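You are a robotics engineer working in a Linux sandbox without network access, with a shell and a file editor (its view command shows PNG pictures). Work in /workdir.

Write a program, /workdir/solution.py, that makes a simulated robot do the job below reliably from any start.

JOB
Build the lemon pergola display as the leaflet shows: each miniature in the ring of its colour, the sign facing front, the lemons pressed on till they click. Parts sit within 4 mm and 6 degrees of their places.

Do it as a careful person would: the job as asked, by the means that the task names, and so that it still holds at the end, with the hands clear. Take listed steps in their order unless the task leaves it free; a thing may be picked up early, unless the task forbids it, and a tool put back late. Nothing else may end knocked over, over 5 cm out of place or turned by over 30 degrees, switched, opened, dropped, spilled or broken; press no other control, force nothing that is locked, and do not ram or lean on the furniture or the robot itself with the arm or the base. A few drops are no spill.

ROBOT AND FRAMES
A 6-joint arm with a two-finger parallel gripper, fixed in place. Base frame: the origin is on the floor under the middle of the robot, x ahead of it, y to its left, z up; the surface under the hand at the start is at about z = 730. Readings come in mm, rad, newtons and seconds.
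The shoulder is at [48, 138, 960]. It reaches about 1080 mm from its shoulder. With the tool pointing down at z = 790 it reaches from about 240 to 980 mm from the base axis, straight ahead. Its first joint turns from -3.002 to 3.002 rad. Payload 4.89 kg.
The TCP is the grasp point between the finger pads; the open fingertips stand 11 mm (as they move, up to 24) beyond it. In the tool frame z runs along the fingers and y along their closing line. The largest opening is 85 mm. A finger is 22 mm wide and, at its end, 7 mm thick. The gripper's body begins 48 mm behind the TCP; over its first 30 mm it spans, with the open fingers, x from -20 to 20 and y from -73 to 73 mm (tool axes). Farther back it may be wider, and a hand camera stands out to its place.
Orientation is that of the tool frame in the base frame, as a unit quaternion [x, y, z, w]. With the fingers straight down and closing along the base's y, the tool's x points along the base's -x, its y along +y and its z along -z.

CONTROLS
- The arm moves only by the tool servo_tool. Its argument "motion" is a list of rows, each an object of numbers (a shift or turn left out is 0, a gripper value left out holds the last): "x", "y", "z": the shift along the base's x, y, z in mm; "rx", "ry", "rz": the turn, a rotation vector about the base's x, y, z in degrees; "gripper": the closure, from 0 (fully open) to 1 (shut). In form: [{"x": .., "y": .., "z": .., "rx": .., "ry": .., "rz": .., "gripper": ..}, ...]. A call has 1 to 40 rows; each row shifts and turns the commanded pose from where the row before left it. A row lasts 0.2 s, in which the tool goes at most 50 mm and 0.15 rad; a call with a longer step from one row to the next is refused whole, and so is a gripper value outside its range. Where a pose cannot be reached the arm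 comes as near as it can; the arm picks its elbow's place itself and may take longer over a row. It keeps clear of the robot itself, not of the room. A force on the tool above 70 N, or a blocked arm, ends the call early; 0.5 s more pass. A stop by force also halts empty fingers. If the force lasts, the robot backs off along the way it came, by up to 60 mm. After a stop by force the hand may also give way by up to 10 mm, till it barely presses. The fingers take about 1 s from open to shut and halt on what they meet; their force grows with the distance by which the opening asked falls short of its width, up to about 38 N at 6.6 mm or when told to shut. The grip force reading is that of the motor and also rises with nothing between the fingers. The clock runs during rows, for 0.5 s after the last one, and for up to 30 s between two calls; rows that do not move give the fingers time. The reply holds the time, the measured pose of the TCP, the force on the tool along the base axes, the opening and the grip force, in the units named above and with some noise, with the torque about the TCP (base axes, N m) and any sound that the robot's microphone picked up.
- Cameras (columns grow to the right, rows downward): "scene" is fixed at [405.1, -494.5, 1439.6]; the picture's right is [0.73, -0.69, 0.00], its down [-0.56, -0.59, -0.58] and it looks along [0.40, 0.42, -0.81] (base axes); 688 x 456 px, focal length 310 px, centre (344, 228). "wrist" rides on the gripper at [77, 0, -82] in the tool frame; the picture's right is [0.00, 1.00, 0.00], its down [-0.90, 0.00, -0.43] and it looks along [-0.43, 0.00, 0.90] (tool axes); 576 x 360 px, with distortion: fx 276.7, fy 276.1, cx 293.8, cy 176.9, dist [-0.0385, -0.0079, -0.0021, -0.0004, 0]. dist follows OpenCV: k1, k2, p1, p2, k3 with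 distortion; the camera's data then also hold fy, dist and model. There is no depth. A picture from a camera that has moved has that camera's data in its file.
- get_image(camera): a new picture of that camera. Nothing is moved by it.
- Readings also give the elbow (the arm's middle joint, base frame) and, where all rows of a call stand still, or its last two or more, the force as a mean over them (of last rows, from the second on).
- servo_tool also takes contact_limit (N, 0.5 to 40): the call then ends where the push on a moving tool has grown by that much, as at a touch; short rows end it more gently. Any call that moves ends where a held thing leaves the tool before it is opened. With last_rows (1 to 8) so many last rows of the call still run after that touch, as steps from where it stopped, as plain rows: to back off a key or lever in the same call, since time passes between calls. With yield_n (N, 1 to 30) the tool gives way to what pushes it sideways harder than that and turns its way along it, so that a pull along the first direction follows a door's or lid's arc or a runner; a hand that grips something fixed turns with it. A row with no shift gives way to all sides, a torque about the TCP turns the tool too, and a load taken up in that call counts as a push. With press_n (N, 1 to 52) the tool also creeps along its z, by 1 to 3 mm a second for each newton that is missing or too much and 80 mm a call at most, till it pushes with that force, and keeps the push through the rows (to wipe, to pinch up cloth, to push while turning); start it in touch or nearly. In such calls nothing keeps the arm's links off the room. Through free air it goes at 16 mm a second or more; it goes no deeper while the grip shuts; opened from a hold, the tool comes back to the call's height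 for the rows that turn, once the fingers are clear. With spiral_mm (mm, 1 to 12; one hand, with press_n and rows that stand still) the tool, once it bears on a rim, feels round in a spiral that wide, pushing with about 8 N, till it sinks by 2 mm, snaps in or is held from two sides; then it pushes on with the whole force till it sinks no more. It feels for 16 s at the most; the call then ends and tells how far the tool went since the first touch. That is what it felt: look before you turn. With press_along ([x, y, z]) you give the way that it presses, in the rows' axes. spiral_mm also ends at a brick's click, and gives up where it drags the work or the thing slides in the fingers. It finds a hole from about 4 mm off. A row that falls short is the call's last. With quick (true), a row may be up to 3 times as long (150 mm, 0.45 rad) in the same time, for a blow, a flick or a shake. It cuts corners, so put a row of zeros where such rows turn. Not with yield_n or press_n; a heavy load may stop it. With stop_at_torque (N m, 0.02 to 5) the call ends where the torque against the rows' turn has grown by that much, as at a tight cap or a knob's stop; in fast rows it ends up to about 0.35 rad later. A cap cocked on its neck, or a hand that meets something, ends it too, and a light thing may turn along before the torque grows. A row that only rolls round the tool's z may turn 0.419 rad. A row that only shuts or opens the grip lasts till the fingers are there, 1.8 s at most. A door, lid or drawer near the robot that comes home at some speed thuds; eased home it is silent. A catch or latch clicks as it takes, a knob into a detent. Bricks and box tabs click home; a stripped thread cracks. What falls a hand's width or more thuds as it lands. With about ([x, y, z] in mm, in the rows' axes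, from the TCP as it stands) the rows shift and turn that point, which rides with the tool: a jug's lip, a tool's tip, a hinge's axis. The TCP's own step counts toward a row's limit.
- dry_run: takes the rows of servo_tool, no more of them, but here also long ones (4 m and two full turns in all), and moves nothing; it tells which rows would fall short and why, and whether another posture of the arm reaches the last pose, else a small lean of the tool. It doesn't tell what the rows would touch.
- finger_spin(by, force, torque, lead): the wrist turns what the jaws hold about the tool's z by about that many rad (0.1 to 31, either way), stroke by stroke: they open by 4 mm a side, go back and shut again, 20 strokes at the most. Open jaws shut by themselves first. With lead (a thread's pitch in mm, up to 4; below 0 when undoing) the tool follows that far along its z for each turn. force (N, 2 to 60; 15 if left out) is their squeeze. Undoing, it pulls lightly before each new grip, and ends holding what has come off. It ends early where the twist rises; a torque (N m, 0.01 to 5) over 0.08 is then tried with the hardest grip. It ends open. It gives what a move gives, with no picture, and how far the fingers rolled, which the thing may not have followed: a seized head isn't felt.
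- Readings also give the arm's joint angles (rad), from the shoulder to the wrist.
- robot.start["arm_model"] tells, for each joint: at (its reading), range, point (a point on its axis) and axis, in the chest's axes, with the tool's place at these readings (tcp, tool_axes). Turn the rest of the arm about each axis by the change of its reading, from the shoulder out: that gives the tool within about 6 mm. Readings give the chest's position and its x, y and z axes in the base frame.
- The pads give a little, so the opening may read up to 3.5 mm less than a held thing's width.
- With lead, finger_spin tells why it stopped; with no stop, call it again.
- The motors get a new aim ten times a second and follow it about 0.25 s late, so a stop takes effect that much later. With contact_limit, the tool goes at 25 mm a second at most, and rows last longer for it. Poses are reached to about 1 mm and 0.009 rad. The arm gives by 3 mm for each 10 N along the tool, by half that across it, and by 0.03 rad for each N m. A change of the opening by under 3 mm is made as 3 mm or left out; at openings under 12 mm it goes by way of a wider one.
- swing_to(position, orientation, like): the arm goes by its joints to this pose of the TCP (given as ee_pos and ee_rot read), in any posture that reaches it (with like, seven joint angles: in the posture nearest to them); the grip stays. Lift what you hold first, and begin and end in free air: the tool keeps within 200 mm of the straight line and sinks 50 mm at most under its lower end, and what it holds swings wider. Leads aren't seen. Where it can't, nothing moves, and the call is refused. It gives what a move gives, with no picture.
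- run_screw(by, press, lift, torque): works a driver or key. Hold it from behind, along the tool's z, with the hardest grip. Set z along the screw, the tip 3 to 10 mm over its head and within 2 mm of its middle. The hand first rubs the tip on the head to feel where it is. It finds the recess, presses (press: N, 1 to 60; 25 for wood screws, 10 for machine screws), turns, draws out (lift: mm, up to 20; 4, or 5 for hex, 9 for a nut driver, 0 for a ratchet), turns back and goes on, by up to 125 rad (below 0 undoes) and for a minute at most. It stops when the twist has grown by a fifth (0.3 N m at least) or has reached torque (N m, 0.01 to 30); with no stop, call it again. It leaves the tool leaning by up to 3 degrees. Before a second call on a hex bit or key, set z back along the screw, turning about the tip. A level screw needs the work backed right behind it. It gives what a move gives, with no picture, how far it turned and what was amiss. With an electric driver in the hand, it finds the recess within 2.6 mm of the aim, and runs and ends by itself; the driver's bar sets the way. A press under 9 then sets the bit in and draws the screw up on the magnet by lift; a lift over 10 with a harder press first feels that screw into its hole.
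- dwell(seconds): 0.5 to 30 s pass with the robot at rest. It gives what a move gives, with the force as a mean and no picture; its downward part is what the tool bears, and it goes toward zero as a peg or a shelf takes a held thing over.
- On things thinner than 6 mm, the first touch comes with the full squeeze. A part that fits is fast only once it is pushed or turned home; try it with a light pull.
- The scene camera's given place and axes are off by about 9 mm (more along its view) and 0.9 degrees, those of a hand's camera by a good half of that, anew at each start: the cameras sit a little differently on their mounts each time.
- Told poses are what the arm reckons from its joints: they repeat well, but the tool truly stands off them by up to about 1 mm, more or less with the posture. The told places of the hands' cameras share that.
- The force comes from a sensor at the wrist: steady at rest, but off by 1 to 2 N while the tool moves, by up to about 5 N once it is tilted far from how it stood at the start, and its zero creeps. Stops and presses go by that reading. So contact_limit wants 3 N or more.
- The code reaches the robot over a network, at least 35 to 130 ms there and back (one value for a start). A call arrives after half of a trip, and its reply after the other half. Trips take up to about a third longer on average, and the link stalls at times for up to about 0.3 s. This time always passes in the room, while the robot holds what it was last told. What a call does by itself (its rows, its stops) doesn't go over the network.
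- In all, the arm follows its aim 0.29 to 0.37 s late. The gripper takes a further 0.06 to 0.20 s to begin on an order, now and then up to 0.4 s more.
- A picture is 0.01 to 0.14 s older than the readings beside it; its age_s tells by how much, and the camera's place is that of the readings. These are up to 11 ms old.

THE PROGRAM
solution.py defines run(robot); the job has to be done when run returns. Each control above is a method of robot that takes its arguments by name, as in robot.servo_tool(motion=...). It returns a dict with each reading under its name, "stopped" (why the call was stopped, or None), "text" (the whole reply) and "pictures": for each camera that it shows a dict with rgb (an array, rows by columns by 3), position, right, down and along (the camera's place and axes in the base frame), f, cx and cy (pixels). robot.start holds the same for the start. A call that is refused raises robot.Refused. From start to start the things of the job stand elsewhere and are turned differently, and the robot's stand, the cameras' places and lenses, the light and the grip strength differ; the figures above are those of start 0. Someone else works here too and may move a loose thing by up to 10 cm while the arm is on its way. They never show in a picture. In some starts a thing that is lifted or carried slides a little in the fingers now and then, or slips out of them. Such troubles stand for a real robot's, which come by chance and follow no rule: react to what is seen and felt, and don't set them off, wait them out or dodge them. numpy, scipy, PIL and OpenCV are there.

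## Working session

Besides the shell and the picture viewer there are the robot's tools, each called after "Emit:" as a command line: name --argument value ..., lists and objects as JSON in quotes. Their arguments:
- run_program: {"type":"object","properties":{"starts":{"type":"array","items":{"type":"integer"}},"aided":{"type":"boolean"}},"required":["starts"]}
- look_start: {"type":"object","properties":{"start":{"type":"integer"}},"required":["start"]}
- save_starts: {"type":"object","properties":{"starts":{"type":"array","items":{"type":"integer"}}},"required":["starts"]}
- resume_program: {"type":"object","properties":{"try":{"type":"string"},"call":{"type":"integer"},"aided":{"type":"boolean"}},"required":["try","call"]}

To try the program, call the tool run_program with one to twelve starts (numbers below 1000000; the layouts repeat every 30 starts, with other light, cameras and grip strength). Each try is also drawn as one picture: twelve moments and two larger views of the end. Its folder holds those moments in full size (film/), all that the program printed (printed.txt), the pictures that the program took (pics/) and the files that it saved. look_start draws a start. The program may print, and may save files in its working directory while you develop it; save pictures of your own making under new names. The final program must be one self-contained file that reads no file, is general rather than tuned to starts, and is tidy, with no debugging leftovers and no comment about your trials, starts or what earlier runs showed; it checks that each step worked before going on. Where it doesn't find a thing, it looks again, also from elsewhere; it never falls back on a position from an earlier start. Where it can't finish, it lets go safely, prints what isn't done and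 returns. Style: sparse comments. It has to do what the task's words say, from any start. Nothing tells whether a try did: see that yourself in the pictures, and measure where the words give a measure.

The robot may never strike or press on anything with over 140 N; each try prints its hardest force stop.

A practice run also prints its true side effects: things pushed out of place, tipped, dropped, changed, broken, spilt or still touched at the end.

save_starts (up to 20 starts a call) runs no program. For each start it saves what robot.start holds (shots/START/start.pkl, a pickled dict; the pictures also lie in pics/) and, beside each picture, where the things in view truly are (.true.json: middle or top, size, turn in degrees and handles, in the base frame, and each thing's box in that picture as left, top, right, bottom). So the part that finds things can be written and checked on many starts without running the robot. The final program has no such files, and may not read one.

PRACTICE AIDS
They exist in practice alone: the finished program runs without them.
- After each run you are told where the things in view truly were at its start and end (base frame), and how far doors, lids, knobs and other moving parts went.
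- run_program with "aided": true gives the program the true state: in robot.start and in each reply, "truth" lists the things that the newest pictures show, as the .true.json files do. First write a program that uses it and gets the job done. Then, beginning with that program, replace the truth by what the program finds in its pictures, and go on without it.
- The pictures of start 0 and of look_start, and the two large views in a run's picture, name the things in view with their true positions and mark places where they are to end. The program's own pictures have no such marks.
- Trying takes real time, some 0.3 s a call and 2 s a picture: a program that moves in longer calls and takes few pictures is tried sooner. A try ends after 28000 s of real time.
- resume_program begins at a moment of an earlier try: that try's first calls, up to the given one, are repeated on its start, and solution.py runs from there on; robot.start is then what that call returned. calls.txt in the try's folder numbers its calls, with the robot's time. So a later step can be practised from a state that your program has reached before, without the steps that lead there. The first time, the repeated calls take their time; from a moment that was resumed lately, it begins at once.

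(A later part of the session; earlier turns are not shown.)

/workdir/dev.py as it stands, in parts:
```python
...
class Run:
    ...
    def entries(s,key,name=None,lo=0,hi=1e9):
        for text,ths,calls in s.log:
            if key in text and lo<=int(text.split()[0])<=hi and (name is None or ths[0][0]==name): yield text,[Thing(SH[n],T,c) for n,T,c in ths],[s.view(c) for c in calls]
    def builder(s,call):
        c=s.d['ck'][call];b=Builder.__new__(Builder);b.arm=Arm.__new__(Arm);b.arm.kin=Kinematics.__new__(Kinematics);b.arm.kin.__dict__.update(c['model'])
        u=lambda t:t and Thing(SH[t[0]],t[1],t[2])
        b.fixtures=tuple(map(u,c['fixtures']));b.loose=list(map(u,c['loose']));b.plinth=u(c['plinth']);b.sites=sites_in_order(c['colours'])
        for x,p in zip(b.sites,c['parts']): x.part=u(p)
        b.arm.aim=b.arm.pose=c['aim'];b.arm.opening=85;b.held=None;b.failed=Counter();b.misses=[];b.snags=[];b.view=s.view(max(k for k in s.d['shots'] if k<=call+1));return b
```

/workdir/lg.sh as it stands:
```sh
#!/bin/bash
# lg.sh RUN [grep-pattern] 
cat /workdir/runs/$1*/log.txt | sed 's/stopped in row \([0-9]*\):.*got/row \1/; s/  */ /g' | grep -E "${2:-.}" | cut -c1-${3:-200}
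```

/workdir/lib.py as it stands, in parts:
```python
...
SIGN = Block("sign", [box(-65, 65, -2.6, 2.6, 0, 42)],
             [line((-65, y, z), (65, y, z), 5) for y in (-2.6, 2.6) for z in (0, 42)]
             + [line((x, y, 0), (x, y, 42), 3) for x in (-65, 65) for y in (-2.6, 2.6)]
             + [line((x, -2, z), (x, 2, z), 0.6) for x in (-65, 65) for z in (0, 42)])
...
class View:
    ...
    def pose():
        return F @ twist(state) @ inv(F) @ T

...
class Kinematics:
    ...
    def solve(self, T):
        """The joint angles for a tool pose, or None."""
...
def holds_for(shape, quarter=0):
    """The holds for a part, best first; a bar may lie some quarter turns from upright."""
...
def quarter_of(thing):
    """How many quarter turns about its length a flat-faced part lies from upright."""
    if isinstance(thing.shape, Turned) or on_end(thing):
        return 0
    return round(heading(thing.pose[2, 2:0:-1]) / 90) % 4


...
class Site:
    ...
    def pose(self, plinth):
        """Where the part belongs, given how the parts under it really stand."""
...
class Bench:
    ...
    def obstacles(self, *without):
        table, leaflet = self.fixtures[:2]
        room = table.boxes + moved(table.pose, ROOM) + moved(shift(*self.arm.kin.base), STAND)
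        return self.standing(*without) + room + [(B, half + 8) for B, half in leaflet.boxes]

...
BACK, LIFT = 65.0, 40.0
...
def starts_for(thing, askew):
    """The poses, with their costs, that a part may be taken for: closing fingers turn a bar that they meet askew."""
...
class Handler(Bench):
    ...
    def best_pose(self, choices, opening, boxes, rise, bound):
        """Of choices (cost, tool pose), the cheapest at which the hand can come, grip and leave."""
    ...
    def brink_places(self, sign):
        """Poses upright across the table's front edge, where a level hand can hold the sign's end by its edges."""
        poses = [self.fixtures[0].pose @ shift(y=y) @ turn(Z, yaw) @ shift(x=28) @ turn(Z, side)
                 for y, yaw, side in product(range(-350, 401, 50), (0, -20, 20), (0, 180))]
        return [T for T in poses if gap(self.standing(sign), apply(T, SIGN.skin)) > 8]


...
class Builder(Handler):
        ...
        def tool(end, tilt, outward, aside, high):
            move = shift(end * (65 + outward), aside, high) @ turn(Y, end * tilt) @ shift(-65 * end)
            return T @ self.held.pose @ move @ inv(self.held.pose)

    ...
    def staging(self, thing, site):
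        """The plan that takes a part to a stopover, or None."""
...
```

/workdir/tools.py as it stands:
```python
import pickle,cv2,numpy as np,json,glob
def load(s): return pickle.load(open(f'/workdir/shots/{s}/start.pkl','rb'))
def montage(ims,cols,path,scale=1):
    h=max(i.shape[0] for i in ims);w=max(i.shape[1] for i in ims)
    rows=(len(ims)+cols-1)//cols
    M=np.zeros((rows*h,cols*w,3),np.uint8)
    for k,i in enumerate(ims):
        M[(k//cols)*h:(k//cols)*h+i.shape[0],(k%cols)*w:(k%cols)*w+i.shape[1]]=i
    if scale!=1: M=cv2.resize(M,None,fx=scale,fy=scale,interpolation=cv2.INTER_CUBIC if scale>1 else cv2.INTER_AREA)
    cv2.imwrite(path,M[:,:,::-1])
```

```bash
cd /workdir && cat src/g_bench.py
```

```text
# ---------------------------------------------------------------- moving and looking

# Spots to look at from high above, counted from the plinth, and how far to lean.
SWEEP = [(-40, -200, 12), (-40, -370, 12), (150, -380, 28), (150, -200, 28), (170, 30, 32), (140, 230, 28),
         (140, 420, 28), (-60, 420, 12), (-60, 230, 12)]
SWEEP_JOGS = np.array([(0, 0, 0), (30, 45, 8), (-30, -25, -5)])
BACK_SWEEP = [(280, 440, 42), (260, 220, 40), (260, 0, 40), (280, -220, 40), (280, -400, 42)]


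class Bench:
    """What is known of the bench, and the ways to move and look about on it."""

    def __init__(self, robot):
        self.arm = Arm(robot)
        self.fixtures, self.loose, self.sites, self.misses, self.snags = (), [], [], [], []
        self.plinth = self.held = self.hold = self.origin = self.view = None
        self.sweeps, self.failed = 0, Counter()

    def built(self):
        return [self.plinth] + [site.part for site in self.sites if site.part]

    def standing(self, *without):
        """The boxes of all things on the table."""
        return boxes_of(t for t in [*self.fixtures[1:], *self.built(), *self.loose] if t not in without)

    def obstacles(self, *without):
        table, leaflet = self.fixtures[:2]
        room = table.boxes + moved(table.pose, ROOM) + moved(shift(*self.arm.kin.base), STAND)
        return self.standing(*without) + room + [(B, half + 8) for B, half in leaflet.boxes]

    def clearance(self, T, opening, boxes, load=None):
        """The room around the arm, the hand and its load at a pose; below zero where it can't be taken."""
        q = self.arm.kin.solve(T)
        if q is None:
            return -99.0
        centres, radii = self.arm.kin.spheres(q)
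        body = apply(T, hand_skin(85)[2][0][::7])
        room = min((distances(boxes, centres) - radii).min() - 10,
                   (norm(body[:, None] - centres[:9], axis=2) - radii[:9]).min() + 10)
        for points, margin in hand_skin(round(opening)) + ([] if load is None else [(load, 0)]):
            if room > 0:
                room = min(room, gap(boxes, apply(T, points)) - margin)
        return room

    def load(self):
        return self.held and apply(self.held.pose, self.held.shape.skin[::3])

    def raised(self, T, z):
        """The pose lifted to z, and drawn in towards the shoulder as far as the reach needs."""
        T = placed(T, np.r_[T[:2, 3], max(z, T[2, 3])])
        inward = unit((self.arm.kin.base - T[:3, 3]) * [1, 1, 0])
        poses = (shift(*inward * d) @ T for d in range(0, 330, 15))
        return next((P for P in poses if self.arm.kin.solve(shift(*-8 * inward) @ P) is not None), T)

    def routes(self, start, goal):
        """Ways to try, as lists of stops: straight, low, over the top, and with a swing aside at either end."""
        def aside(T, way):
            pan, inward = [(0, 0), (12, 0), (0, 0.1), (-12, 0)][way]
            P = shift(*base) @ turn(Z, pan) @ shift(*-base - inward * (T[:3, 3] - base) * [1, 1, 0]) @ T
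            return self.raised(P, T[2, 3] + 30) if way else T

        def clear(T):
            """The height at which the tool and its load pass over all loose parts, wherever these may be by now."""
            hang = 25 if self.held is None else T[2, 3] - apply(T, self.load())[:, 2].min()
            return max(apply(t.pose, t.shape.skin)[:, 2].max() for t in [*self.loose, *self.fixtures[2:]]) + hang + 20

        base, length = self.arm.kin.base, norm((goal - start)[:2, 3])
        top = max(start[2, 3], goal[2, 3], clear(start) * (length > 200))
        if top < min(start[2, 3], goal[2, 3]) + 60 or length <= 200:
            yield [goal]
        elif self.held and max(start[2, 3], clear(start)) < goal[2, 3] - 60:
            # A load is carried no higher than it has to be.
            direct = self.arm.path(start, goal, 30)
            for short in (120, 190, 260):
                if short < length - 60:
                    T = min(direct, key=lambda P: abs(norm((goal - P)[:2, 3]) - short))
                    foot = placed(T, np.r_[T[:2, 3], max(start[2, 3], clear(T) + 8)])
                    yield [self.raised(start, clear(start) + 8), foot, self.raised(foot, top + 10), goal]
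        for asides in [(0, 0), (0, 1), (1, 0), (1, 1), (2, 0), (0, 2), (3, 0), (0, 3)]:
            out, back = map(aside, (start, goal), asides)
            for z in top + np.array([0, 40, 90, 150, 220]):
                a, b = self.raised(out, z), self.raised(back, z)
                yield [out, a, b, back, goal]
                inner = self.raised(placed(downward(), self.plinth.pose[:3, 3] * [0.6, 1, 1]), z)
                yield [out, a, inner, b, back, goal]

    def travel(self, goal, opening=None):
        """Takes the hand to a pose by a way that is clear of everything known."""
        start, boxes, load = self.arm.aim, self.obstacles(), self.load()
        width = max(self.arm.opening, opening or 0)
        ends = [(T, self.clearance(T, width, boxes, load)) for T in (start, goal)]
        if ends[1][1] < -4:
            raise Trouble("there is no room for the hand")
        legs = {}

        def spare(poses):
            """How much of the room that it should have a way keeps."""
            joints = [self.arm.kin.solve(T) for T in poses]
            if any(q is None for q in joints[1:]):
                return 0
            if np.abs(np.diff([q for q in joints if q is not None], axis=0)).max(initial=0) > 0.7:
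                return 0
            least = 1
            for T in poses[1:]:
                need = min([22] + [min(room - 2, 5) + 0.12 * (norm((T - E)[:2, 3]) + 80 * norm(rotvec(T @ inv(E))))
                                   for E, room in ends])
                least = min(least, 1 - (need - self.clearance(T, width, boxes, load)) / max(need, 1))
                if least < 0.3:
                    break
            return least

        def leg(a, b):
            key = a.tobytes() + b.tobytes()
            if key not in legs:
                poses = self.arm.path(a, b, 30 if self.held else 40)
                legs[key] = spare([a] + poses), poses + [b] * 2
            return legs[key]

        for care in (1, 0.6, 0.3):
            for stops in self.routes(start, goal):
                pairs = [(a, b) for a, b in zip([start] + stops, stops) if not np.allclose(a, b, atol=1e-3)]
                if all(leg(a, b)[0] >= care for a, b in pairs):
                    if care < 1: note('tight way', care)  # DEV
                    if not self.arm.send([T for a, b in pairs for T in leg(a, b)[1]][:-2], opening):
                        raise Trouble(f"the arm was stopped on its way ({self.arm.reply['stopped']})")
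                    return
        raise Trouble("there is no clear way for the arm")

    def look(self):
        self.view = self.arm.look()
        return self.view

    def look_at(self, thing, earlier=(), distance=190):
        """Takes a near picture of a thing, from another side than the earlier views."""
        shape, target = thing.shape, thing.middle
        points = apply(thing.pose, shape.skin[::len(shape.skin) // 25 + 1])
        corners = apply(thing.pose, shape.middle + skin([(np.eye(4), shape.size / 2 + 6)], 999))
        now, boxes, blockers = self.arm.kin.solve(self.arm.aim), self.obstacles(), self.standing(thing)
        side = unit(np.cross(Z, thing.pose[:3, 0]))
        # Only its face tells which way up a sign has been stood.
        unread = shape is SIGN and abs(thing.pose[2, 2]) > 0.9 and target[0] < self.fixtures[0].pose[0, 3] + 50
        camera, options = inv(self.view.tool) @ self.view.pose, []
        for yaw, pitch, aside, far in product(range(0, 360, 30), (-15, 5, 25, 45), (0, -0.5, 0.5), (1, 1.3, 1.7)):
            R = downward(yaw, pitch)
            sight = (R @ camera)[:3, :3] @ unit(np.array([aside, -0.12, 1]))
            T = placed(R, target - far * distance * sight - apply(R, camera[:3, 3]))
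            q = self.arm.kin.solve(T)
            if q is not None:
                apart = min([angle(sight, target - view.eye) for view in earlier], default=90)
                facing = sight @ thing.pose[:3, 1] if unread else abs(sight @ side)
                edge_on = 6 * max(0, 0.5 - facing) if isinstance(shape, Block) else 0
                options.append((0.25 * np.abs(q - now).max() if now is not None else 0, max(0, 45 - apart) / 12,
                                1.5 * far, abs(angle(sight, -Z) - 33) / 25, 0.3 * abs(aside), edge_on, T))
        best = (np.inf, None)
        for *costs, T in sorted(options, key=lambda o: sum(o[:-1])):
            if sum(costs) >= best[0]:
                break
            view = self.view.moved_to(T)
            cost = sum(costs) + 4 * (1 - view.sees(points, blockers).mean()) + 3 * (1 - view.sees(corners).mean())
            if cost < best[0] and self.clearance(T, 85, boxes) > 25:
                best = cost, T
        if best[1] is None:
            raise Trouble(f"the {thing} can't be looked at")
        self.travel(best[1], 85)
        return self.look()

    def look_twice(self, thing):
        first = self.look_at(thing)
        return [first, self.look_at(thing, [first])]

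    def aim_at(self, target, height, lean, yaw=0):
        """A pose that looks at the target from a height, leaning more where the reach is short."""
        for more in range(0, 41, 4):
            way = yaw if more == 0 else heading(target - self.arm.kin.base) * min(1, more / 12)
            T = camera_pose(target, height / np.cos(np.radians(lean + more)), way, lean + more)
            if self.arm.kin.solve(shift(x=10) @ T) is not None:
                return T
        return None

    def fly(self, T):
        if self.fixtures:
            self.travel(T, 85)
        elif not self.arm.go(T, opening=85):
            raise Trouble("the arm was stopped on its way")

    def sweep(self, centre, offsets):
        """Pictures of the whole bench, from high above it."""
        views = []
        for dx, dy, lean in offsets:
            T = self.aim_at(centre + [dx, dy, 0], 335, lean)
            if T is not None and (not self.fixtures or self.clearance(T, 85, self.obstacles()) > 20):
                self.fly(T)
                views.append(self.look())
        return views

    def settle_in(self):
        """Finds the plinth, calibrates the camera on it, and looks over the bench."""
        ahead = np.array([690.0, -60.0, TABLE_Z])
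        for dx, dy in ((0, 0), (-60, -150), (-60, 150), (100, 0)):
            self.fly(self.aim_at(ahead + [dx, dy, 0], 420, 20))
            views = [self.look()]
            T, merit = find_plinth(views[0], TABLE_Z + PLINTH_HEIGHT)
            if merit > 0.55:
                break
        else:
            raise Trouble("the plinth is not to be seen")
        for distance, yaw, lean in ((230, 0, 8), (260, 0, 45), (220, -75, 20), (220, 75, 20)):
            P = camera_pose(T[:3, 3], distance, yaw, lean)
            if self.arm.kin.solve(P) is not None:
                self.fly(P)
                views.append(self.look())
        self.arm.mount, T = calibrate(views, T, self.arm.mount)
        self.arm.white = np.median([sample(v.rgb, v.project(apply(T, [line((-80, 50, 0), (80, 50, 0))[0]])))[0]
                                    for v in views[1:]], (0, 1))
        self.fly(placed(downward(), np.r_[T[:2, 3] - [80, 0], T[2, 3] + 240]))
        views += self.sweep(T[:3, 3] - PLINTH_HEIGHT * Z, SWEEP)
        shown = [v for v in views if support(PLINTH, T, [v])[1] > 100]
        self.arm.mount, T = calibrate(shown, T, self.arm.mount)
        for view in views:
            view.adjust(self.arm.mount, self.arm.white)
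        self.plinth = Thing(PLINTH, T)
        self.sites = sites_in_order(ring_colours(views[1:5], T))
        centre = T[:3, 3] - PLINTH_HEIGHT * Z
        try:
            self.fixtures = find_fixtures(views, centre, centre[2])
        except Trouble:
            views += self.sweep(centre, SWEEP + SWEEP_JOGS[1])
            self.fixtures = find_fixtures(views, centre, centre[2])
        self.search(views)
        note('settled', self.arm.mount[:3, 3], T[:3, 3], heading(T[:, 0]), len(self.loose), [s.colour for s in self.sites[:5]])  # DEV

    def wanted(self):
        return [site.kind for site in self.sites if not site.part]

    def search(self, views):
        """Finds the loose parts in the views, and looks further back on the bench where some are missing."""
        self.loose = find_parts(self.wanted(), views, self.fixtures, self.built(), self.loose, self.misses)
        if len(self.loose) < len(self.wanted()):
            views += self.sweep(apply(self.fixtures[0].pose, (190, 0, 0)), BACK_SWEEP)
            self.loose = find_parts(self.wanted(), views, self.fixtures, self.built(), self.loose, self.misses)

    def survey(self):
        """Looks over the whole bench again, since things are not where they were."""
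        table, old = self.fixtures[0].pose, self.plinth.pose
        self.sweeps += 1
        spots = [(0, 0, 8), (0, -90, 16), *SWEEP, (0, 90, 16)] + SWEEP_JOGS[self.sweeps % 3]
        views = self.sweep(apply(table, (190, 0, 0)), spots)
        self.shift_display(find_plinth_again(views, old, moved(inv(old), boxes_of(self.built()[1:]))))
        with suppress(Trouble):
            self.fixtures = find_fixtures(views, self.plinth.pose[:3, 3], table[2, 3], self.fixtures)
        self.search(views)
        note('surveyed', len(self.loose), len(self.wanted()), (self.plinth.pose - old)[:3, 3], things=self.loose, views=views)  # DEV

    def shift_display(self, plinth):
        change = plinth @ inv(self.plinth.pose)
        for thing in self.built():
            thing.pose = change @ thing.pose


def ring_colours(views, plinth):
    """The colour of each ring on the plinth."""
    misses = []
    for x, y in RINGS:
        points = apply(plinth, circle(x, y, 0, 19, 24)[0])
        pixels = np.vstack([sample(v.log, v.project(points)[None])[0][v.sees(points)] for v in views])
        hue = cv2.cvtColor(np.exp(np.median(pixels, 0))[None, None], cv2.COLOR_RGB2HSV)[0, 0, 0]
        misses.append([abs((hue - TINTS[colour][0] + 180) % 360 - 180) for colour in COLOURS])
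    return [COLOURS[k] for k in linear_sum_assignment(np.square(misses))[1]]
```

```bash
cd /workdir && cat > t80.py <<'E'
from dev import *
import sys
r=Run(sys.argv[1]);b=r.builder(int(sys.argv[2]))
s=[t for t in b.loose if t.shape is SIGN][0];site=b.sites[5]
for text,ths,vs in r.entries('inspect','sign',int(sys.argv[2]),int(sys.argv[2])+5):
    print(text);print(ths[0].pose,quarter_of(ths[0]))
    p=b.staging(s,site);print(p[0],p[1].tool[:3,3],p[3][:3,3])
    s.pose=ths[0].pose
    p=b.staging(s,site);print(p[0],p[1].tool[:3,3],p[3][:3,3])
    print(b.brink_places(s).__len__(), b.fixtures[0].pose)
E
python3 t80.py 061_start24 293 | head -30; python3 t80.py 061_start24 274 | head -30; grep -n "snags" src/*.py | cut -c1-200
```

```text
 297  588.1 inspect sign [603.0 378.0 731.8] [-0.1 0.2 0.7] tilt 90.26 merit 0.79
[[  0.87   0.01   0.5  592.46]
 [  0.5   -0.    -0.87 396.2 ]
 [ -0.     1.    -0.   731.86]
 [  0.     0.     0.     1.  ]] 1
0.16787021406186778 [-0.   20.22 21.  ] [672.96 377.48 752.52]
0.04207794121147797 [-0.   20.22 21.  ] [672.96 377.48 752.52]
18 [[   1.     -0.     -0.    498.33]
 [   0.      1.     -0.   -142.64]
 [   0.      0.      1.    729.71]
 [   0.      0.      0.      1.  ]]
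 278  546.9 inspect sign [702.0 234.0 739.3] [0.5 -0.4 -2.0] tilt 89.80 merit 0.72
[[  1.     0.    -0.07 703.58]
 [ -0.07   0.    -1.   254.9 ]
 [ -0.     1.     0.   739.24]
 [  0.     0.     0.     1.  ]] 1
0.055913368737029276 [-0.   20.22 21.  ] [602.96 377.44 752.52]
0.07502817484939495 [-0.   20.22 21.  ] [602.96 377.44 752.52]
18 [[   1.     -0.     -0.    498.33]
 [   0.      1.     -0.   -142.64]
 [   0.      0.      1.    729.71]
 [   0.      0.      0.      1.  ]]
src/g_bench.py:15:        self.fixtures, self.loose, self.sites, self.misses, self.snags = (), [], [], [], []
src/h_build.py:69:            cost += (angle(T[:3, 2], -Z) / 30) ** 2 + sum(max(0, 4 - norm(T[:3, 3] - p) / 15) for p in self.snags)
src/h_build.py:145:            self.snags.append(T[:3, 3])
```

```bash
cd /workdir && cat > t80.py <<'E'
from dev import *
import sys
r=Run(sys.argv[1]);b=r.builder(int(sys.argv[2]))
s=[t for t in b.loose if t.shape is SIGN][0];site=b.sites[5]
boxes=b.obstacles(s)
for hold in holds_for(SIGN,quarter_of(s)):
    if hold.tool[0,3]<44 or hold.cost>5: continue
    c,T=b.best_pose([(c,T@hold.tool) for c,T in starts_for(s,35)],hold.opening,boxes,LIFT,60)
    print(round(hold.cost,1),hold.opening,hold.tool[:3,3],hold.tool[:3,0],round(c,1),b.arm.kin.solve(s.pose@hold.tool))
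print(b.arm.kin.limits)
E
python3 t80.py 061_start24 293 | head -30
```

```text
2.2 56 [45.   20.22 21.  ] [-1. -0. -0.] 60 [ 0.41  0.8   1.51  2.31  1.57 -0.11]
2.2 56 [45.   20.22 21.  ] [ 1. -0.  0.] 60 None
2.6 56 [52.   20.22 21.  ] [-1. -0. -0.] 60 [ 0.41  0.81  1.49  2.29  1.57 -0.11]
2.6 56 [52.   20.22 21.  ] [ 1. -0.  0.] 60 None
3.2 56 [50.85 22.29 21.  ] [-0.97  0.26  0.  ] 60 [ 0.42  0.91  1.22  1.87  1.6  -0.1 ]
3.2 56 [50.85 22.29 21.  ] [ 0.97 -0.26  0.  ] 60 None
3.6 56 [57.85 22.29 21.  ] [-0.97  0.26  0.  ] 60 [ 0.42  0.92  1.19  1.86  1.6  -0.1 ]
3.6 56 [46.15 22.29 21.  ] [0.97 0.26 0.  ] 60 None
3.6 56 [46.15 22.29 21.  ] [-0.97 -0.26 -0.  ] 6.9 [ 0.4   0.76  1.72  2.73  1.54 -0.12]
3.6 56 [57.85 22.29 21.  ] [ 0.97 -0.26  0.  ] 60 None
4.2 56 [56.31 22.69 21.  ] [-0.87  0.5   0.  ] 60 [ 0.43  1.09  0.86  1.42  1.62 -0.08]
4.2 56 [56.31 22.69 21.  ] [ 0.87 -0.5   0.  ] 60 None
4.6 56 [63.31 22.69 21.  ] [-0.87  0.5   0.  ] 60 [ 0.43  1.11  0.81  1.4   1.62 -0.08]
4.6 56 [63.31 22.69 21.  ] [ 0.87 -0.5   0.  ] 60 None
[[-2.97  2.97]
 [-1.66  1.95]
 [ 0.03  2.86]
 [-1.15  4.76]
 [-2.97  2.97]
 [-3.05  3.05]]
```

```bash
cd /workdir && grep -H "has slipped out" runs/*/log.txt | sed 's/runs\///; s/\/log.txt: */ /' | awk '{print $1, $6, $7}' | sort | uniq -c | awk '{print $3,$4}' | sort | uniq -c; grep -H "sign has slipped out\|sign is not where" runs/*/log.txt | cut -c1-100; ls runs | wc -l; ./lg.sh 061_start8 "DROP|TROUBLE|stage|slide" 130 | tail -60
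```

```text
runs/020_start3/log.txt: 149  271.3 TROUBLE the sign is not where it was
runs/020_start3/log.txt: 177  313.8 TROUBLE the sign is not where it was
runs/020_start3/log.txt: 205  363.4 TROUBLE the sign is not where it was
runs/020_start7/log.txt: 155  295.4 TROUBLE the sign is not where it was
runs/020_start7/log.txt: 210  389.5 TROUBLE the sign is not where it was
runs/020_start7/log.txt: 267  482.3 TROUBLE the sign is not where it was
runs/028_start17/log.txt: 320  533.0 TROUBLE the sign is not where it was
runs/028_start17/log.txt: 351  603.6 TROUBLE the sign is not where it was
runs/028_start17/log.txt: 379  663.3 TROUBLE the sign is not where it was
runs/028_start17/log.txt: 410  727.2 TROUBLE the sign is not where it was
runs/028_start17/log.txt: 438  785.1 TROUBLE the sign is not where it was
runs/028_start17/log.txt: 466  844.2 TROUBLE the sign is not where it was
runs/028_start17/log.txt: 497  914.0 TROUBLE the sign is not where it was
runs/036_start25/log.txt: 262  533.7 TROUBLE the sign is not where it was
runs/036_start25/log.txt: 300  638.9 TROUBLE the sign is not where it was
runs/036_start25/log.txt: 338  744.9 TROUBLE the sign is not where it was
runs/036_start25/log.txt: 376  852.8 TROUBLE the sign is not where it was
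runs/036_start25/log.txt: 417  967.0 TROUBLE the sign is not where it was
runs/036_start25/log.txt: 455 1073.7 TROUBLE the sign is not where it was
runs/038_start23/log.txt: 202  356.7 TROUBLE the sign is not where it was
runs/039_start23/log.txt: 253  461.9 TROUBLE the sign is not where it was
runs/039_start23/log.txt: 303  594.8 TROUBLE the sign is not where it was
runs/044_start25/log.txt: 588 1374.5 TROUBLE the sign is not where it was
runs/045_start25/log.txt: 306  622.5 TROUBLE the sign is not where it was
runs/050_start34/log.txt: 161  279.5 TROUBLE the sign is not where it was
runs/053_start53/log.txt: 163  314.6 TROUBLE the sign is not where it was
runs/053_start53/log.txt: 194  373.3 TROUBLE the sign is not where it was
runs/053_start53/log.txt: 225  453.1 TROUBLE the sign is not where it was
128
 33 61.4 stage lemon 5.90 tilts 26.06 60.00 open 44 [-14.7 0.0 28.5] to [489.2 527.2 758.3]
 55 110.0 stage lemon 18.40 tilts 30.23 13.00 open 53 [-17.8 0.0 22.1] to [643.9 523.3 766.5]
 83 175.0 TROUBLE the yellow miniature did not come away
 117 224.8 TROUBLE the yellow miniature did not come away
 151 289.0 DROP yellow miniature [586.3 274.1 823.6]
 151 289.0 TROUBLE the yellow miniature did not come away
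 185 362.0 DROP yellow miniature [585.7 274.4 829.1]
 185 362.0 TROUBLE the yellow miniature did not come away
 324 593.2 DROP red miniature [552.7 247.1 994.9]
 324 593.2 TROUBLE the arm was stopped on its way (DROP)
 356 650.6 stage post 7.09 tilts 30.15 60.00 open 28 [-17.1 0.0 129.6] to [551.8 368.3 761.1]
 477 827.5 DROP sign [571.6 -437.8 797.2]
 477 827.5 TROUBLE the sign did not come away
 512 906.3 TROUBLE the fingers did not close on the sign
 540 964.3 stage sign 13.72 tilts 4.98 90.00 open 56 [52.0 20.2 21.0] to [369.8 -53.7 750.8]
 563 1027.1 stage sign 11.85 tilts 88.82 0.00 open 56 [-52.0 20.2 21.0] to [627.1 142.2 752.6]
 583 1077.5 stage sign 14.62 tilts 30.09 90.00 open 56 [56.3 22.7 21.0] to [364.9 -154.5 750.8]
 662 1253.7 DROP post [670.5 334.6 1042.7]
 662 1253.7 TROUBLE the arm was stopped on its way (DROP)
 723 1358.3 DROP post [653.8 207.1 895.3]
 723 1358.3 TROUBLE the arm was stopped on its way (DROP)
 758 1412.5 DROP post [549.0 303.2 868.1]
 758 1412.5 TROUBLE the arm was stopped on its way (DROP)
 896 1598.0 TROUBLE the post does not go in
1046 1803.0 TROUBLE the post does not go in
1193 2004.3 TROUBLE the post does not go in
1233 2062.1 stage post 5.83 tilts 15.52 15.00 open 28 [-22.0 0.0 105.9] to [562.8 359.6 765.5]
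1362 2246.9 TROUBLE the post does not go in
1509 2456.2 TROUBLE the post does not go in
1656 2661.1 TROUBLE the post does not go in
1803 2868.4 TROUBLE the post does not go in
1954 3093.4 TROUBLE the post does not go in
2102 3301.1 TROUBLE the post does not go in
```

```bash
cd /workdir && grep -H "TROUBLE" runs/0[2-5]*/log.txt | grep -i "left\|slip\|slid\|gone\|stopped on" | cut -c1-170 | head -70; ./lg.sh 061_start8 . 150 | awk '$1>=780 && $1<=900' | grep -v "creep\|track" | head -60
```

```text
runs/021_start0/log.txt: 246  457.1 TROUBLE the arm was stopped on its way (stopped in row 5: the held thing left the tool; the commanded pose is now the measured one)
runs/022_start0/log.txt: 698 1201.9 TROUBLE the arm was stopped on its way (None)
runs/022_start0/log.txt: 746 1287.2 TROUBLE the arm was stopped on its way (None)
runs/022_start0/log.txt: 796 1368.7 TROUBLE the arm was stopped on its way (None)
runs/022_start0/log.txt: 843 1443.2 TROUBLE the arm was stopped on its way (None)
runs/022_start0/log.txt: 893 1530.3 TROUBLE the arm was stopped on its way (None)
runs/022_start6/log.txt: 394  716.4 TROUBLE the arm was stopped on its way (stopped in row 22: the held thing left the tool; the commanded pose is now the measured one)
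runs/022_start6/log.txt: 433  796.4 TROUBLE the arm was stopped on its way (stopped in row 5: the held thing left the tool; the commanded pose is now the measured one)
runs/024_start6/log.txt: 603 1171.6 TROUBLE the arm was stopped on its way (stopped in row 5: the held thing left the tool; the commanded pose is now the measured one)
runs/027_start11/log.txt: 394  729.4 TROUBLE the arm was stopped on its way (stopped in row 8: the held thing left the tool; the commanded pose is now the measured one)
runs/027_start17/log.txt: 322  606.7 TROUBLE the arm was stopped on its way (stopped in row 16: the held thing left the tool; the commanded pose is now the measured one)
runs/036_start25/log.txt: 224  431.2 TROUBLE the arm was stopped on its way (stopped in row 7: the held thing left the tool; the commanded pose is now the measured one)
runs/038_start23/log.txt: 275  539.8 TROUBLE the arm was stopped on its way (stopped in row 8: the held thing left the tool; the commanded pose is now the measured one)
runs/047_start28/log.txt: 547 1077.1 TROUBLE the arm was stopped on its way (stopped in row 8: the held thing left the tool; the commanded pose is now the measured one)
runs/050_start33/log.txt: 424  813.3 TROUBLE the arm was stopped on its way (stopped in row 8: the held thing left the tool; the commanded pose is now the measured one)
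runs/050_start33/log.txt: 463  902.8 TROUBLE the arm was stopped on its way (stopped in row 6: the held thing left the tool; the commanded pose is now the measured one)
 782 1435.3 surveyed 12 12 [-0.1 -0.0 0.0]
 782 1435.3 --- checkpoint 8 cpu 333.53
 782 1435.3 hemmed in post [533.5 156.6 740.5] 30.00
 786 1451.3 inspect post [547.7 299.2 744.4] [-0.2 0.4 0.4] tilt 90.22 merit 0.73
 786 1451.3 plan 13.57 tilts 15.22 75.00 open 28 [22.0 0.0 105.9]
 789 1458.8 hover [-0.1 0.1 0.5] merit 0.34
 791 1463.7 shut 13.70 [2.1 0.3 -1.0] [0.5 -0.6 0.2]
 796 1474.1 in hand 0 [0.0 0.4 0.0] [-0.0 0.0 0.0] merit 0.59
 796 1474.1 in hand 0.05 [6.5 0.4 -1.7] [-0.0 -1.0 -0.0] merit 0.59
 796 1474.1 in hand 0.17 [6.2 0.4 -0.9] [-0.0 -1.3 -0.0] merit 0.58
 803 1483.1 lowered high 28.20 [-0.1 0.1] [6.0 -0.5 -4.0] [0.7 0.5 0.6]
 804 1484.4 pushed high 28.03 [-0.5 0.3] [5.3 -0.6 -4.3] [0.7 0.6 0.6]
 809 1489.9 in hand 0 [-0.0 -0.1 -0.0] [0.0 -0.0 0.1] merit 0.63
 809 1489.9 in hand 0.05 [6.7 -0.1 -1.7] [0.0 -1.5 0.0] merit 0.60
 809 1489.9 in hand 0.17 [6.9 -0.1 -2.5] [0.0 -1.2 0.0] merit 0.61
 816 1498.9 lowered high 28.11 [0.0 0.0] [5.7 -0.6 -4.6] [0.7 0.5 0.6]
 817 1500.2 pushed high 27.80 [-0.1 0.0] [5.4 -0.8 -5.0] [0.6 0.5 0.6]
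 822 1505.7 in hand 0 [-0.0 -0.1 -0.1] [-0.0 -0.0 -0.1] merit 0.61
 822 1505.7 in hand 0.05 [6.9 -0.1 -1.8] [-0.0 -1.7 -0.1] merit 0.59
 822 1505.7 in hand 0.17 [7.1 -0.1 -2.4] [-0.0 -1.5 -0.1] merit 0.60
 829 1514.8 lowered high 27.60 [0.2 0.0] [5.3 -1.0 -4.7] [0.7 0.6 0.5]
 830 1516.1 pushed high 27.53 [-0.0 0.1] [5.1 -0.7 -4.7] [0.7 0.6 0.5]
 835 1521.7 in hand 0 [-0.0 0.2 -0.1] [-0.0 -0.0 -0.1] merit 0.60
 835 1521.7 in hand 0.05 [7.3 0.1 -1.9] [-0.0 -1.8 -0.1] merit 0.59
 835 1521.7 in hand 0.17 [7.5 0.2 -2.4] [-0.0 -1.6 -0.1] merit 0.60
 842 1530.7 lowered high 28.87 [0.9 -0.7] [5.1 -1.0 -3.9] [0.6 0.5 0.5]
 843 1532.0 pushed high 28.84 [0.5 -0.4] [4.9 -0.6 -4.5] [0.7 0.6 0.5]
 848 1537.5 in hand 0 [-0.0 -0.1 -0.1] [-0.0 -0.0 -0.1] merit 0.52
 848 1537.5 in hand 0.05 [-0.8 -0.1 0.2] [-0.0 -1.0 -0.1] merit 0.61
 848 1537.5 in hand 0.17 [6.1 -0.1 -2.6] [-0.0 -2.0 -0.1] merit 0.60
 855 1546.5 lowered high 27.99 [0.1 0.3] [5.6 -1.2 -4.0] [0.7 0.5 0.5]
 856 1547.8 pushed high 27.89 [-0.1 0.3] [5.5 -1.2 -4.7] [0.7 0.6 0.5]
 861 1553.3 in hand 0 [-0.0 0.2 -0.1] [-0.1 -0.0 -0.1] merit 0.57
 861 1553.3 in hand 0.05 [0.5 0.2 -0.1] [-0.0 -0.5 -0.1] merit 0.61
 861 1553.3 in hand 0.17 [7.1 0.2 -2.4] [-0.1 -1.6 -0.2] merit 0.59
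 868 1562.4 lowered high 27.86 [0.3 -0.1] [5.1 -0.6 -4.1] [0.7 0.5 0.5]
 869 1563.8 pushed high 27.69 [0.4 0.6] [5.3 -0.5 -4.3] [0.7 0.6 0.6]
 874 1569.2 in hand 0 [-0.0 0.2 -0.0] [0.0 -0.0 0.1] merit 0.56
 874 1569.2 in hand 0.05 [-0.4 0.1 0.1] [0.0 -0.9 0.1] merit 0.61
 874 1569.2 in hand 0.17 [6.4 0.1 -2.3] [-0.0 -2.0 0.1] merit 0.58
 881 1578.2 lowered high 27.74 [-0.1 1.0] [4.9 -1.2 -4.5] [0.7 0.6 0.6]
 882 1579.6 pushed high 27.71 [-0.4 1.6] [5.1 -0.3 -5.0] [0.8 0.6 0.6]
 887 1585.0 in hand 0 [-0.0 -0.1 -0.0] [0.0 -0.0 0.1] merit 0.59
 887 1585.0 in hand 0.05 [2.5 -0.1 -0.6] [0.0 -0.6 0.1] merit 0.60
 887 1585.0 in hand 0.17 [7.3 -0.1 -3.1] [0.0 -0.9 0.1] merit 0.59
 894 1594.2 lowered high 27.81 [0.5 -1.0] [5.8 -1.2 -4.2] [0.7 0.5 0.6]
 895 1595.5 pushed high 27.71 [0.3 -0.9] [5.4 -0.8 -4.3] [0.7 0.6 0.6]
 896 1598.0 TROUBLE the post does not go in
 900 1606.7 in hand 0 [-0.0 -0.2 0.0] [0.0 0.0 0.1] merit 0.54
 900 1606.7 in hand 0.05 [-0.1 -0.3 -0.7] [0.0 2.4 0.0] merit 0.63
 900 1606.7 in hand 0.17 [0.3 -0.3 -1.5] [0.0 2.6 0.0] merit 0.64
```

```bash
cd /workdir && ls runs/061_start8; sed -n 797,807p runs/061_start8/calls.txt | cut -c1-400; awk '$1>=796 && $1<=805' runs/061_start8/log.txt | cut -c1-200;  ./lg.sh 061_start8 "plan|lowered|hemmed|measure post" 130 | awk '$1>=640' | awk '{k=$3} k!="lowered" || p!="lowered" {print} {p=k}' | head -60
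```

```text
calls.txt
dump.pkl
film
film.png
log.txt
pics
printed.txt
solution.py
797 1476.4 s servo_tool
798 1476.5 s get_image
799 1478.4 s servo_tool
800 1479.5 s servo_tool
801 1480.7 s servo_tool
802 1481.9 s servo_tool
803 1483.1 s servo_tool
804 1484.4 s servo_tool
805 1487.0 s servo_tool
806 1488.9 s servo_tool
807 1489.0 s get_image
 796 1474.1 in hand 0 [0.0 0.4 0.0] [-0.0 0.0 0.0] merit 0.59
 796 1474.1 in hand 0.05 [6.5 0.4 -1.7] [-0.0 -1.0 -0.0] merit 0.59
 796 1474.1 in hand 0.17 [6.2 0.4 -0.9] [-0.0 -1.3 -0.0] merit 0.58
 796 1474.1   track [0.4 0.6 0.0] -0.18 [0.47 10]
 798 1476.4   track [0.0 -0.2 0.3] -0.00 [0.93 53]
 798 1476.4    creep [-1.4 0.1 -9.7] [5.3 3.9 -0.0]
 799 1478.4    creep [-0.0 0.2 -3.2] [5.9 1.7 -1.7]
 800 1479.5    creep [0.2 0.2 -3.2] [5.3 3.9 -0.0]
 801 1480.7    creep [0.1 -0.3 -3.1] [7.3 4.1 -1.8]
 803 1483.1 lowered high 28.20 [-0.1 0.1] [6.0 -0.5 -4.0] [0.7 0.5 0.6]
 804 1484.4 pushed high 28.03 [-0.5 0.3] [5.3 -0.6 -4.3] [0.7 0.6 0.6]
 646 1218.6 lowered high 0.59 [-0.1 0.3] [1.3 -0.5 0.7] [0.1 0.2 -0.0]
 651 1225.8 measure post [0.2 -0.1 0.1] 0.13 merit 0.92
 655 1234.2 plan 0.15 tilts 0.11 0.00 open 28 [-0.0 0.0 145.8]
 690 1295.6 plan 1.64 tilts 9.06 15.00 open 28 [2.0 0.0 145.5]
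 707 1326.4 lowered high 0.36 [-0.3 -0.6] [1.9 -1.1 -1.0] [0.2 0.3 -0.0]
 712 1333.4 measure post [0.1 -0.2 0.3] 0.31 merit 0.97
 716 1341.9 plan 1.56 tilts 14.98 15.00 open 28 [2.0 0.0 145.5]
 747 1379.0 hemmed in post [533.7 156.5 740.3] 30.00
 751 1395.5 plan 11.81 tilts 15.20 75.00 open 28 [22.0 0.0 105.9]
 782 1435.3 hemmed in post [533.5 156.6 740.5] 30.00
 786 1451.3 plan 13.57 tilts 15.22 75.00 open 28 [22.0 0.0 105.9]
 803 1483.1 lowered high 28.20 [-0.1 0.1] [6.0 -0.5 -4.0] [0.7 0.5 0.6]
 932 1643.3 hemmed in post [533.5 156.4 740.3] 30.00
 936 1656.6 plan 14.99 tilts 15.27 75.00 open 28 [22.0 0.0 105.9]
 953 1688.3 lowered high 30.62 [0.3 0.5] [5.9 -0.8 -4.4] [0.7 0.6 0.6]
1079 1845.0 hemmed in post [533.5 156.5 740.5] 30.00
1083 1858.1 plan 15.53 tilts 15.59 75.00 open 20 [22.0 0.0 105.9]
1100 1889.6 lowered high 34.46 [0.8 1.2] [5.8 -0.3 -4.4] [0.7 0.6 0.6]
1229 2048.6 hemmed in post [533.5 156.4 740.7] 30.00
1248 2092.1 hemmed in post [533.5 156.4 740.7] 30.00
1252 2099.4 plan 7.74 tilts 45.18 45.00 open 28 [-20.5 0.0 120.5]
1269 2130.9 lowered high 28.68 [0.2 0.5] [2.0 -1.5 4.0] [0.2 0.5 -0.0]
1395 2291.8 hemmed in post [533.5 156.4 740.7] 30.00
1399 2306.1 plan 9.26 tilts 45.45 45.00 open 28 [-20.5 0.0 120.5]
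1416 2338.3 lowered high 28.84 [-0.4 0.4] [1.1 -1.2 4.0] [0.2 0.4 -0.0]
1542 2498.8 hemmed in post [533.4 156.3 740.4] 30.00
1546 2514.3 plan 9.27 tilts 30.49 60.00 open 28 [-22.2 0.0 112.8]
1563 2545.3 lowered high 28.94 [-0.1 0.2] [1.8 -2.8 5.6] [0.5 0.6 0.1]
1689 2705.0 hemmed in post [533.7 156.3 740.1] 30.00
1693 2720.4 plan 9.39 tilts 30.39 60.00 open 28 [22.2 0.0 112.8]
1710 2752.1 lowered high 29.03 [-0.4 0.4] [3.5 -2.0 -3.9] [0.3 0.8 -0.1]
1840 2921.4 hemmed in post [533.7 156.4 740.5] 30.00
1844 2945.4 plan 10.76 tilts 45.44 45.00 open 28 [-20.5 0.0 120.5]
1861 2977.3 lowered high 29.17 [1.0 -0.3] [1.6 -1.9 3.6] [0.3 0.4 0.0]
1988 3137.4 hemmed in post [533.5 156.5 740.5] 30.00
1992 3151.7 plan 10.77 tilts 45.55 45.00 open 20 [-20.5 0.0 120.5]
2009 3185.0 lowered high 28.95 [-0.4 -0.5] [1.6 -1.4 3.5] [0.2 0.4 -0.0]
```

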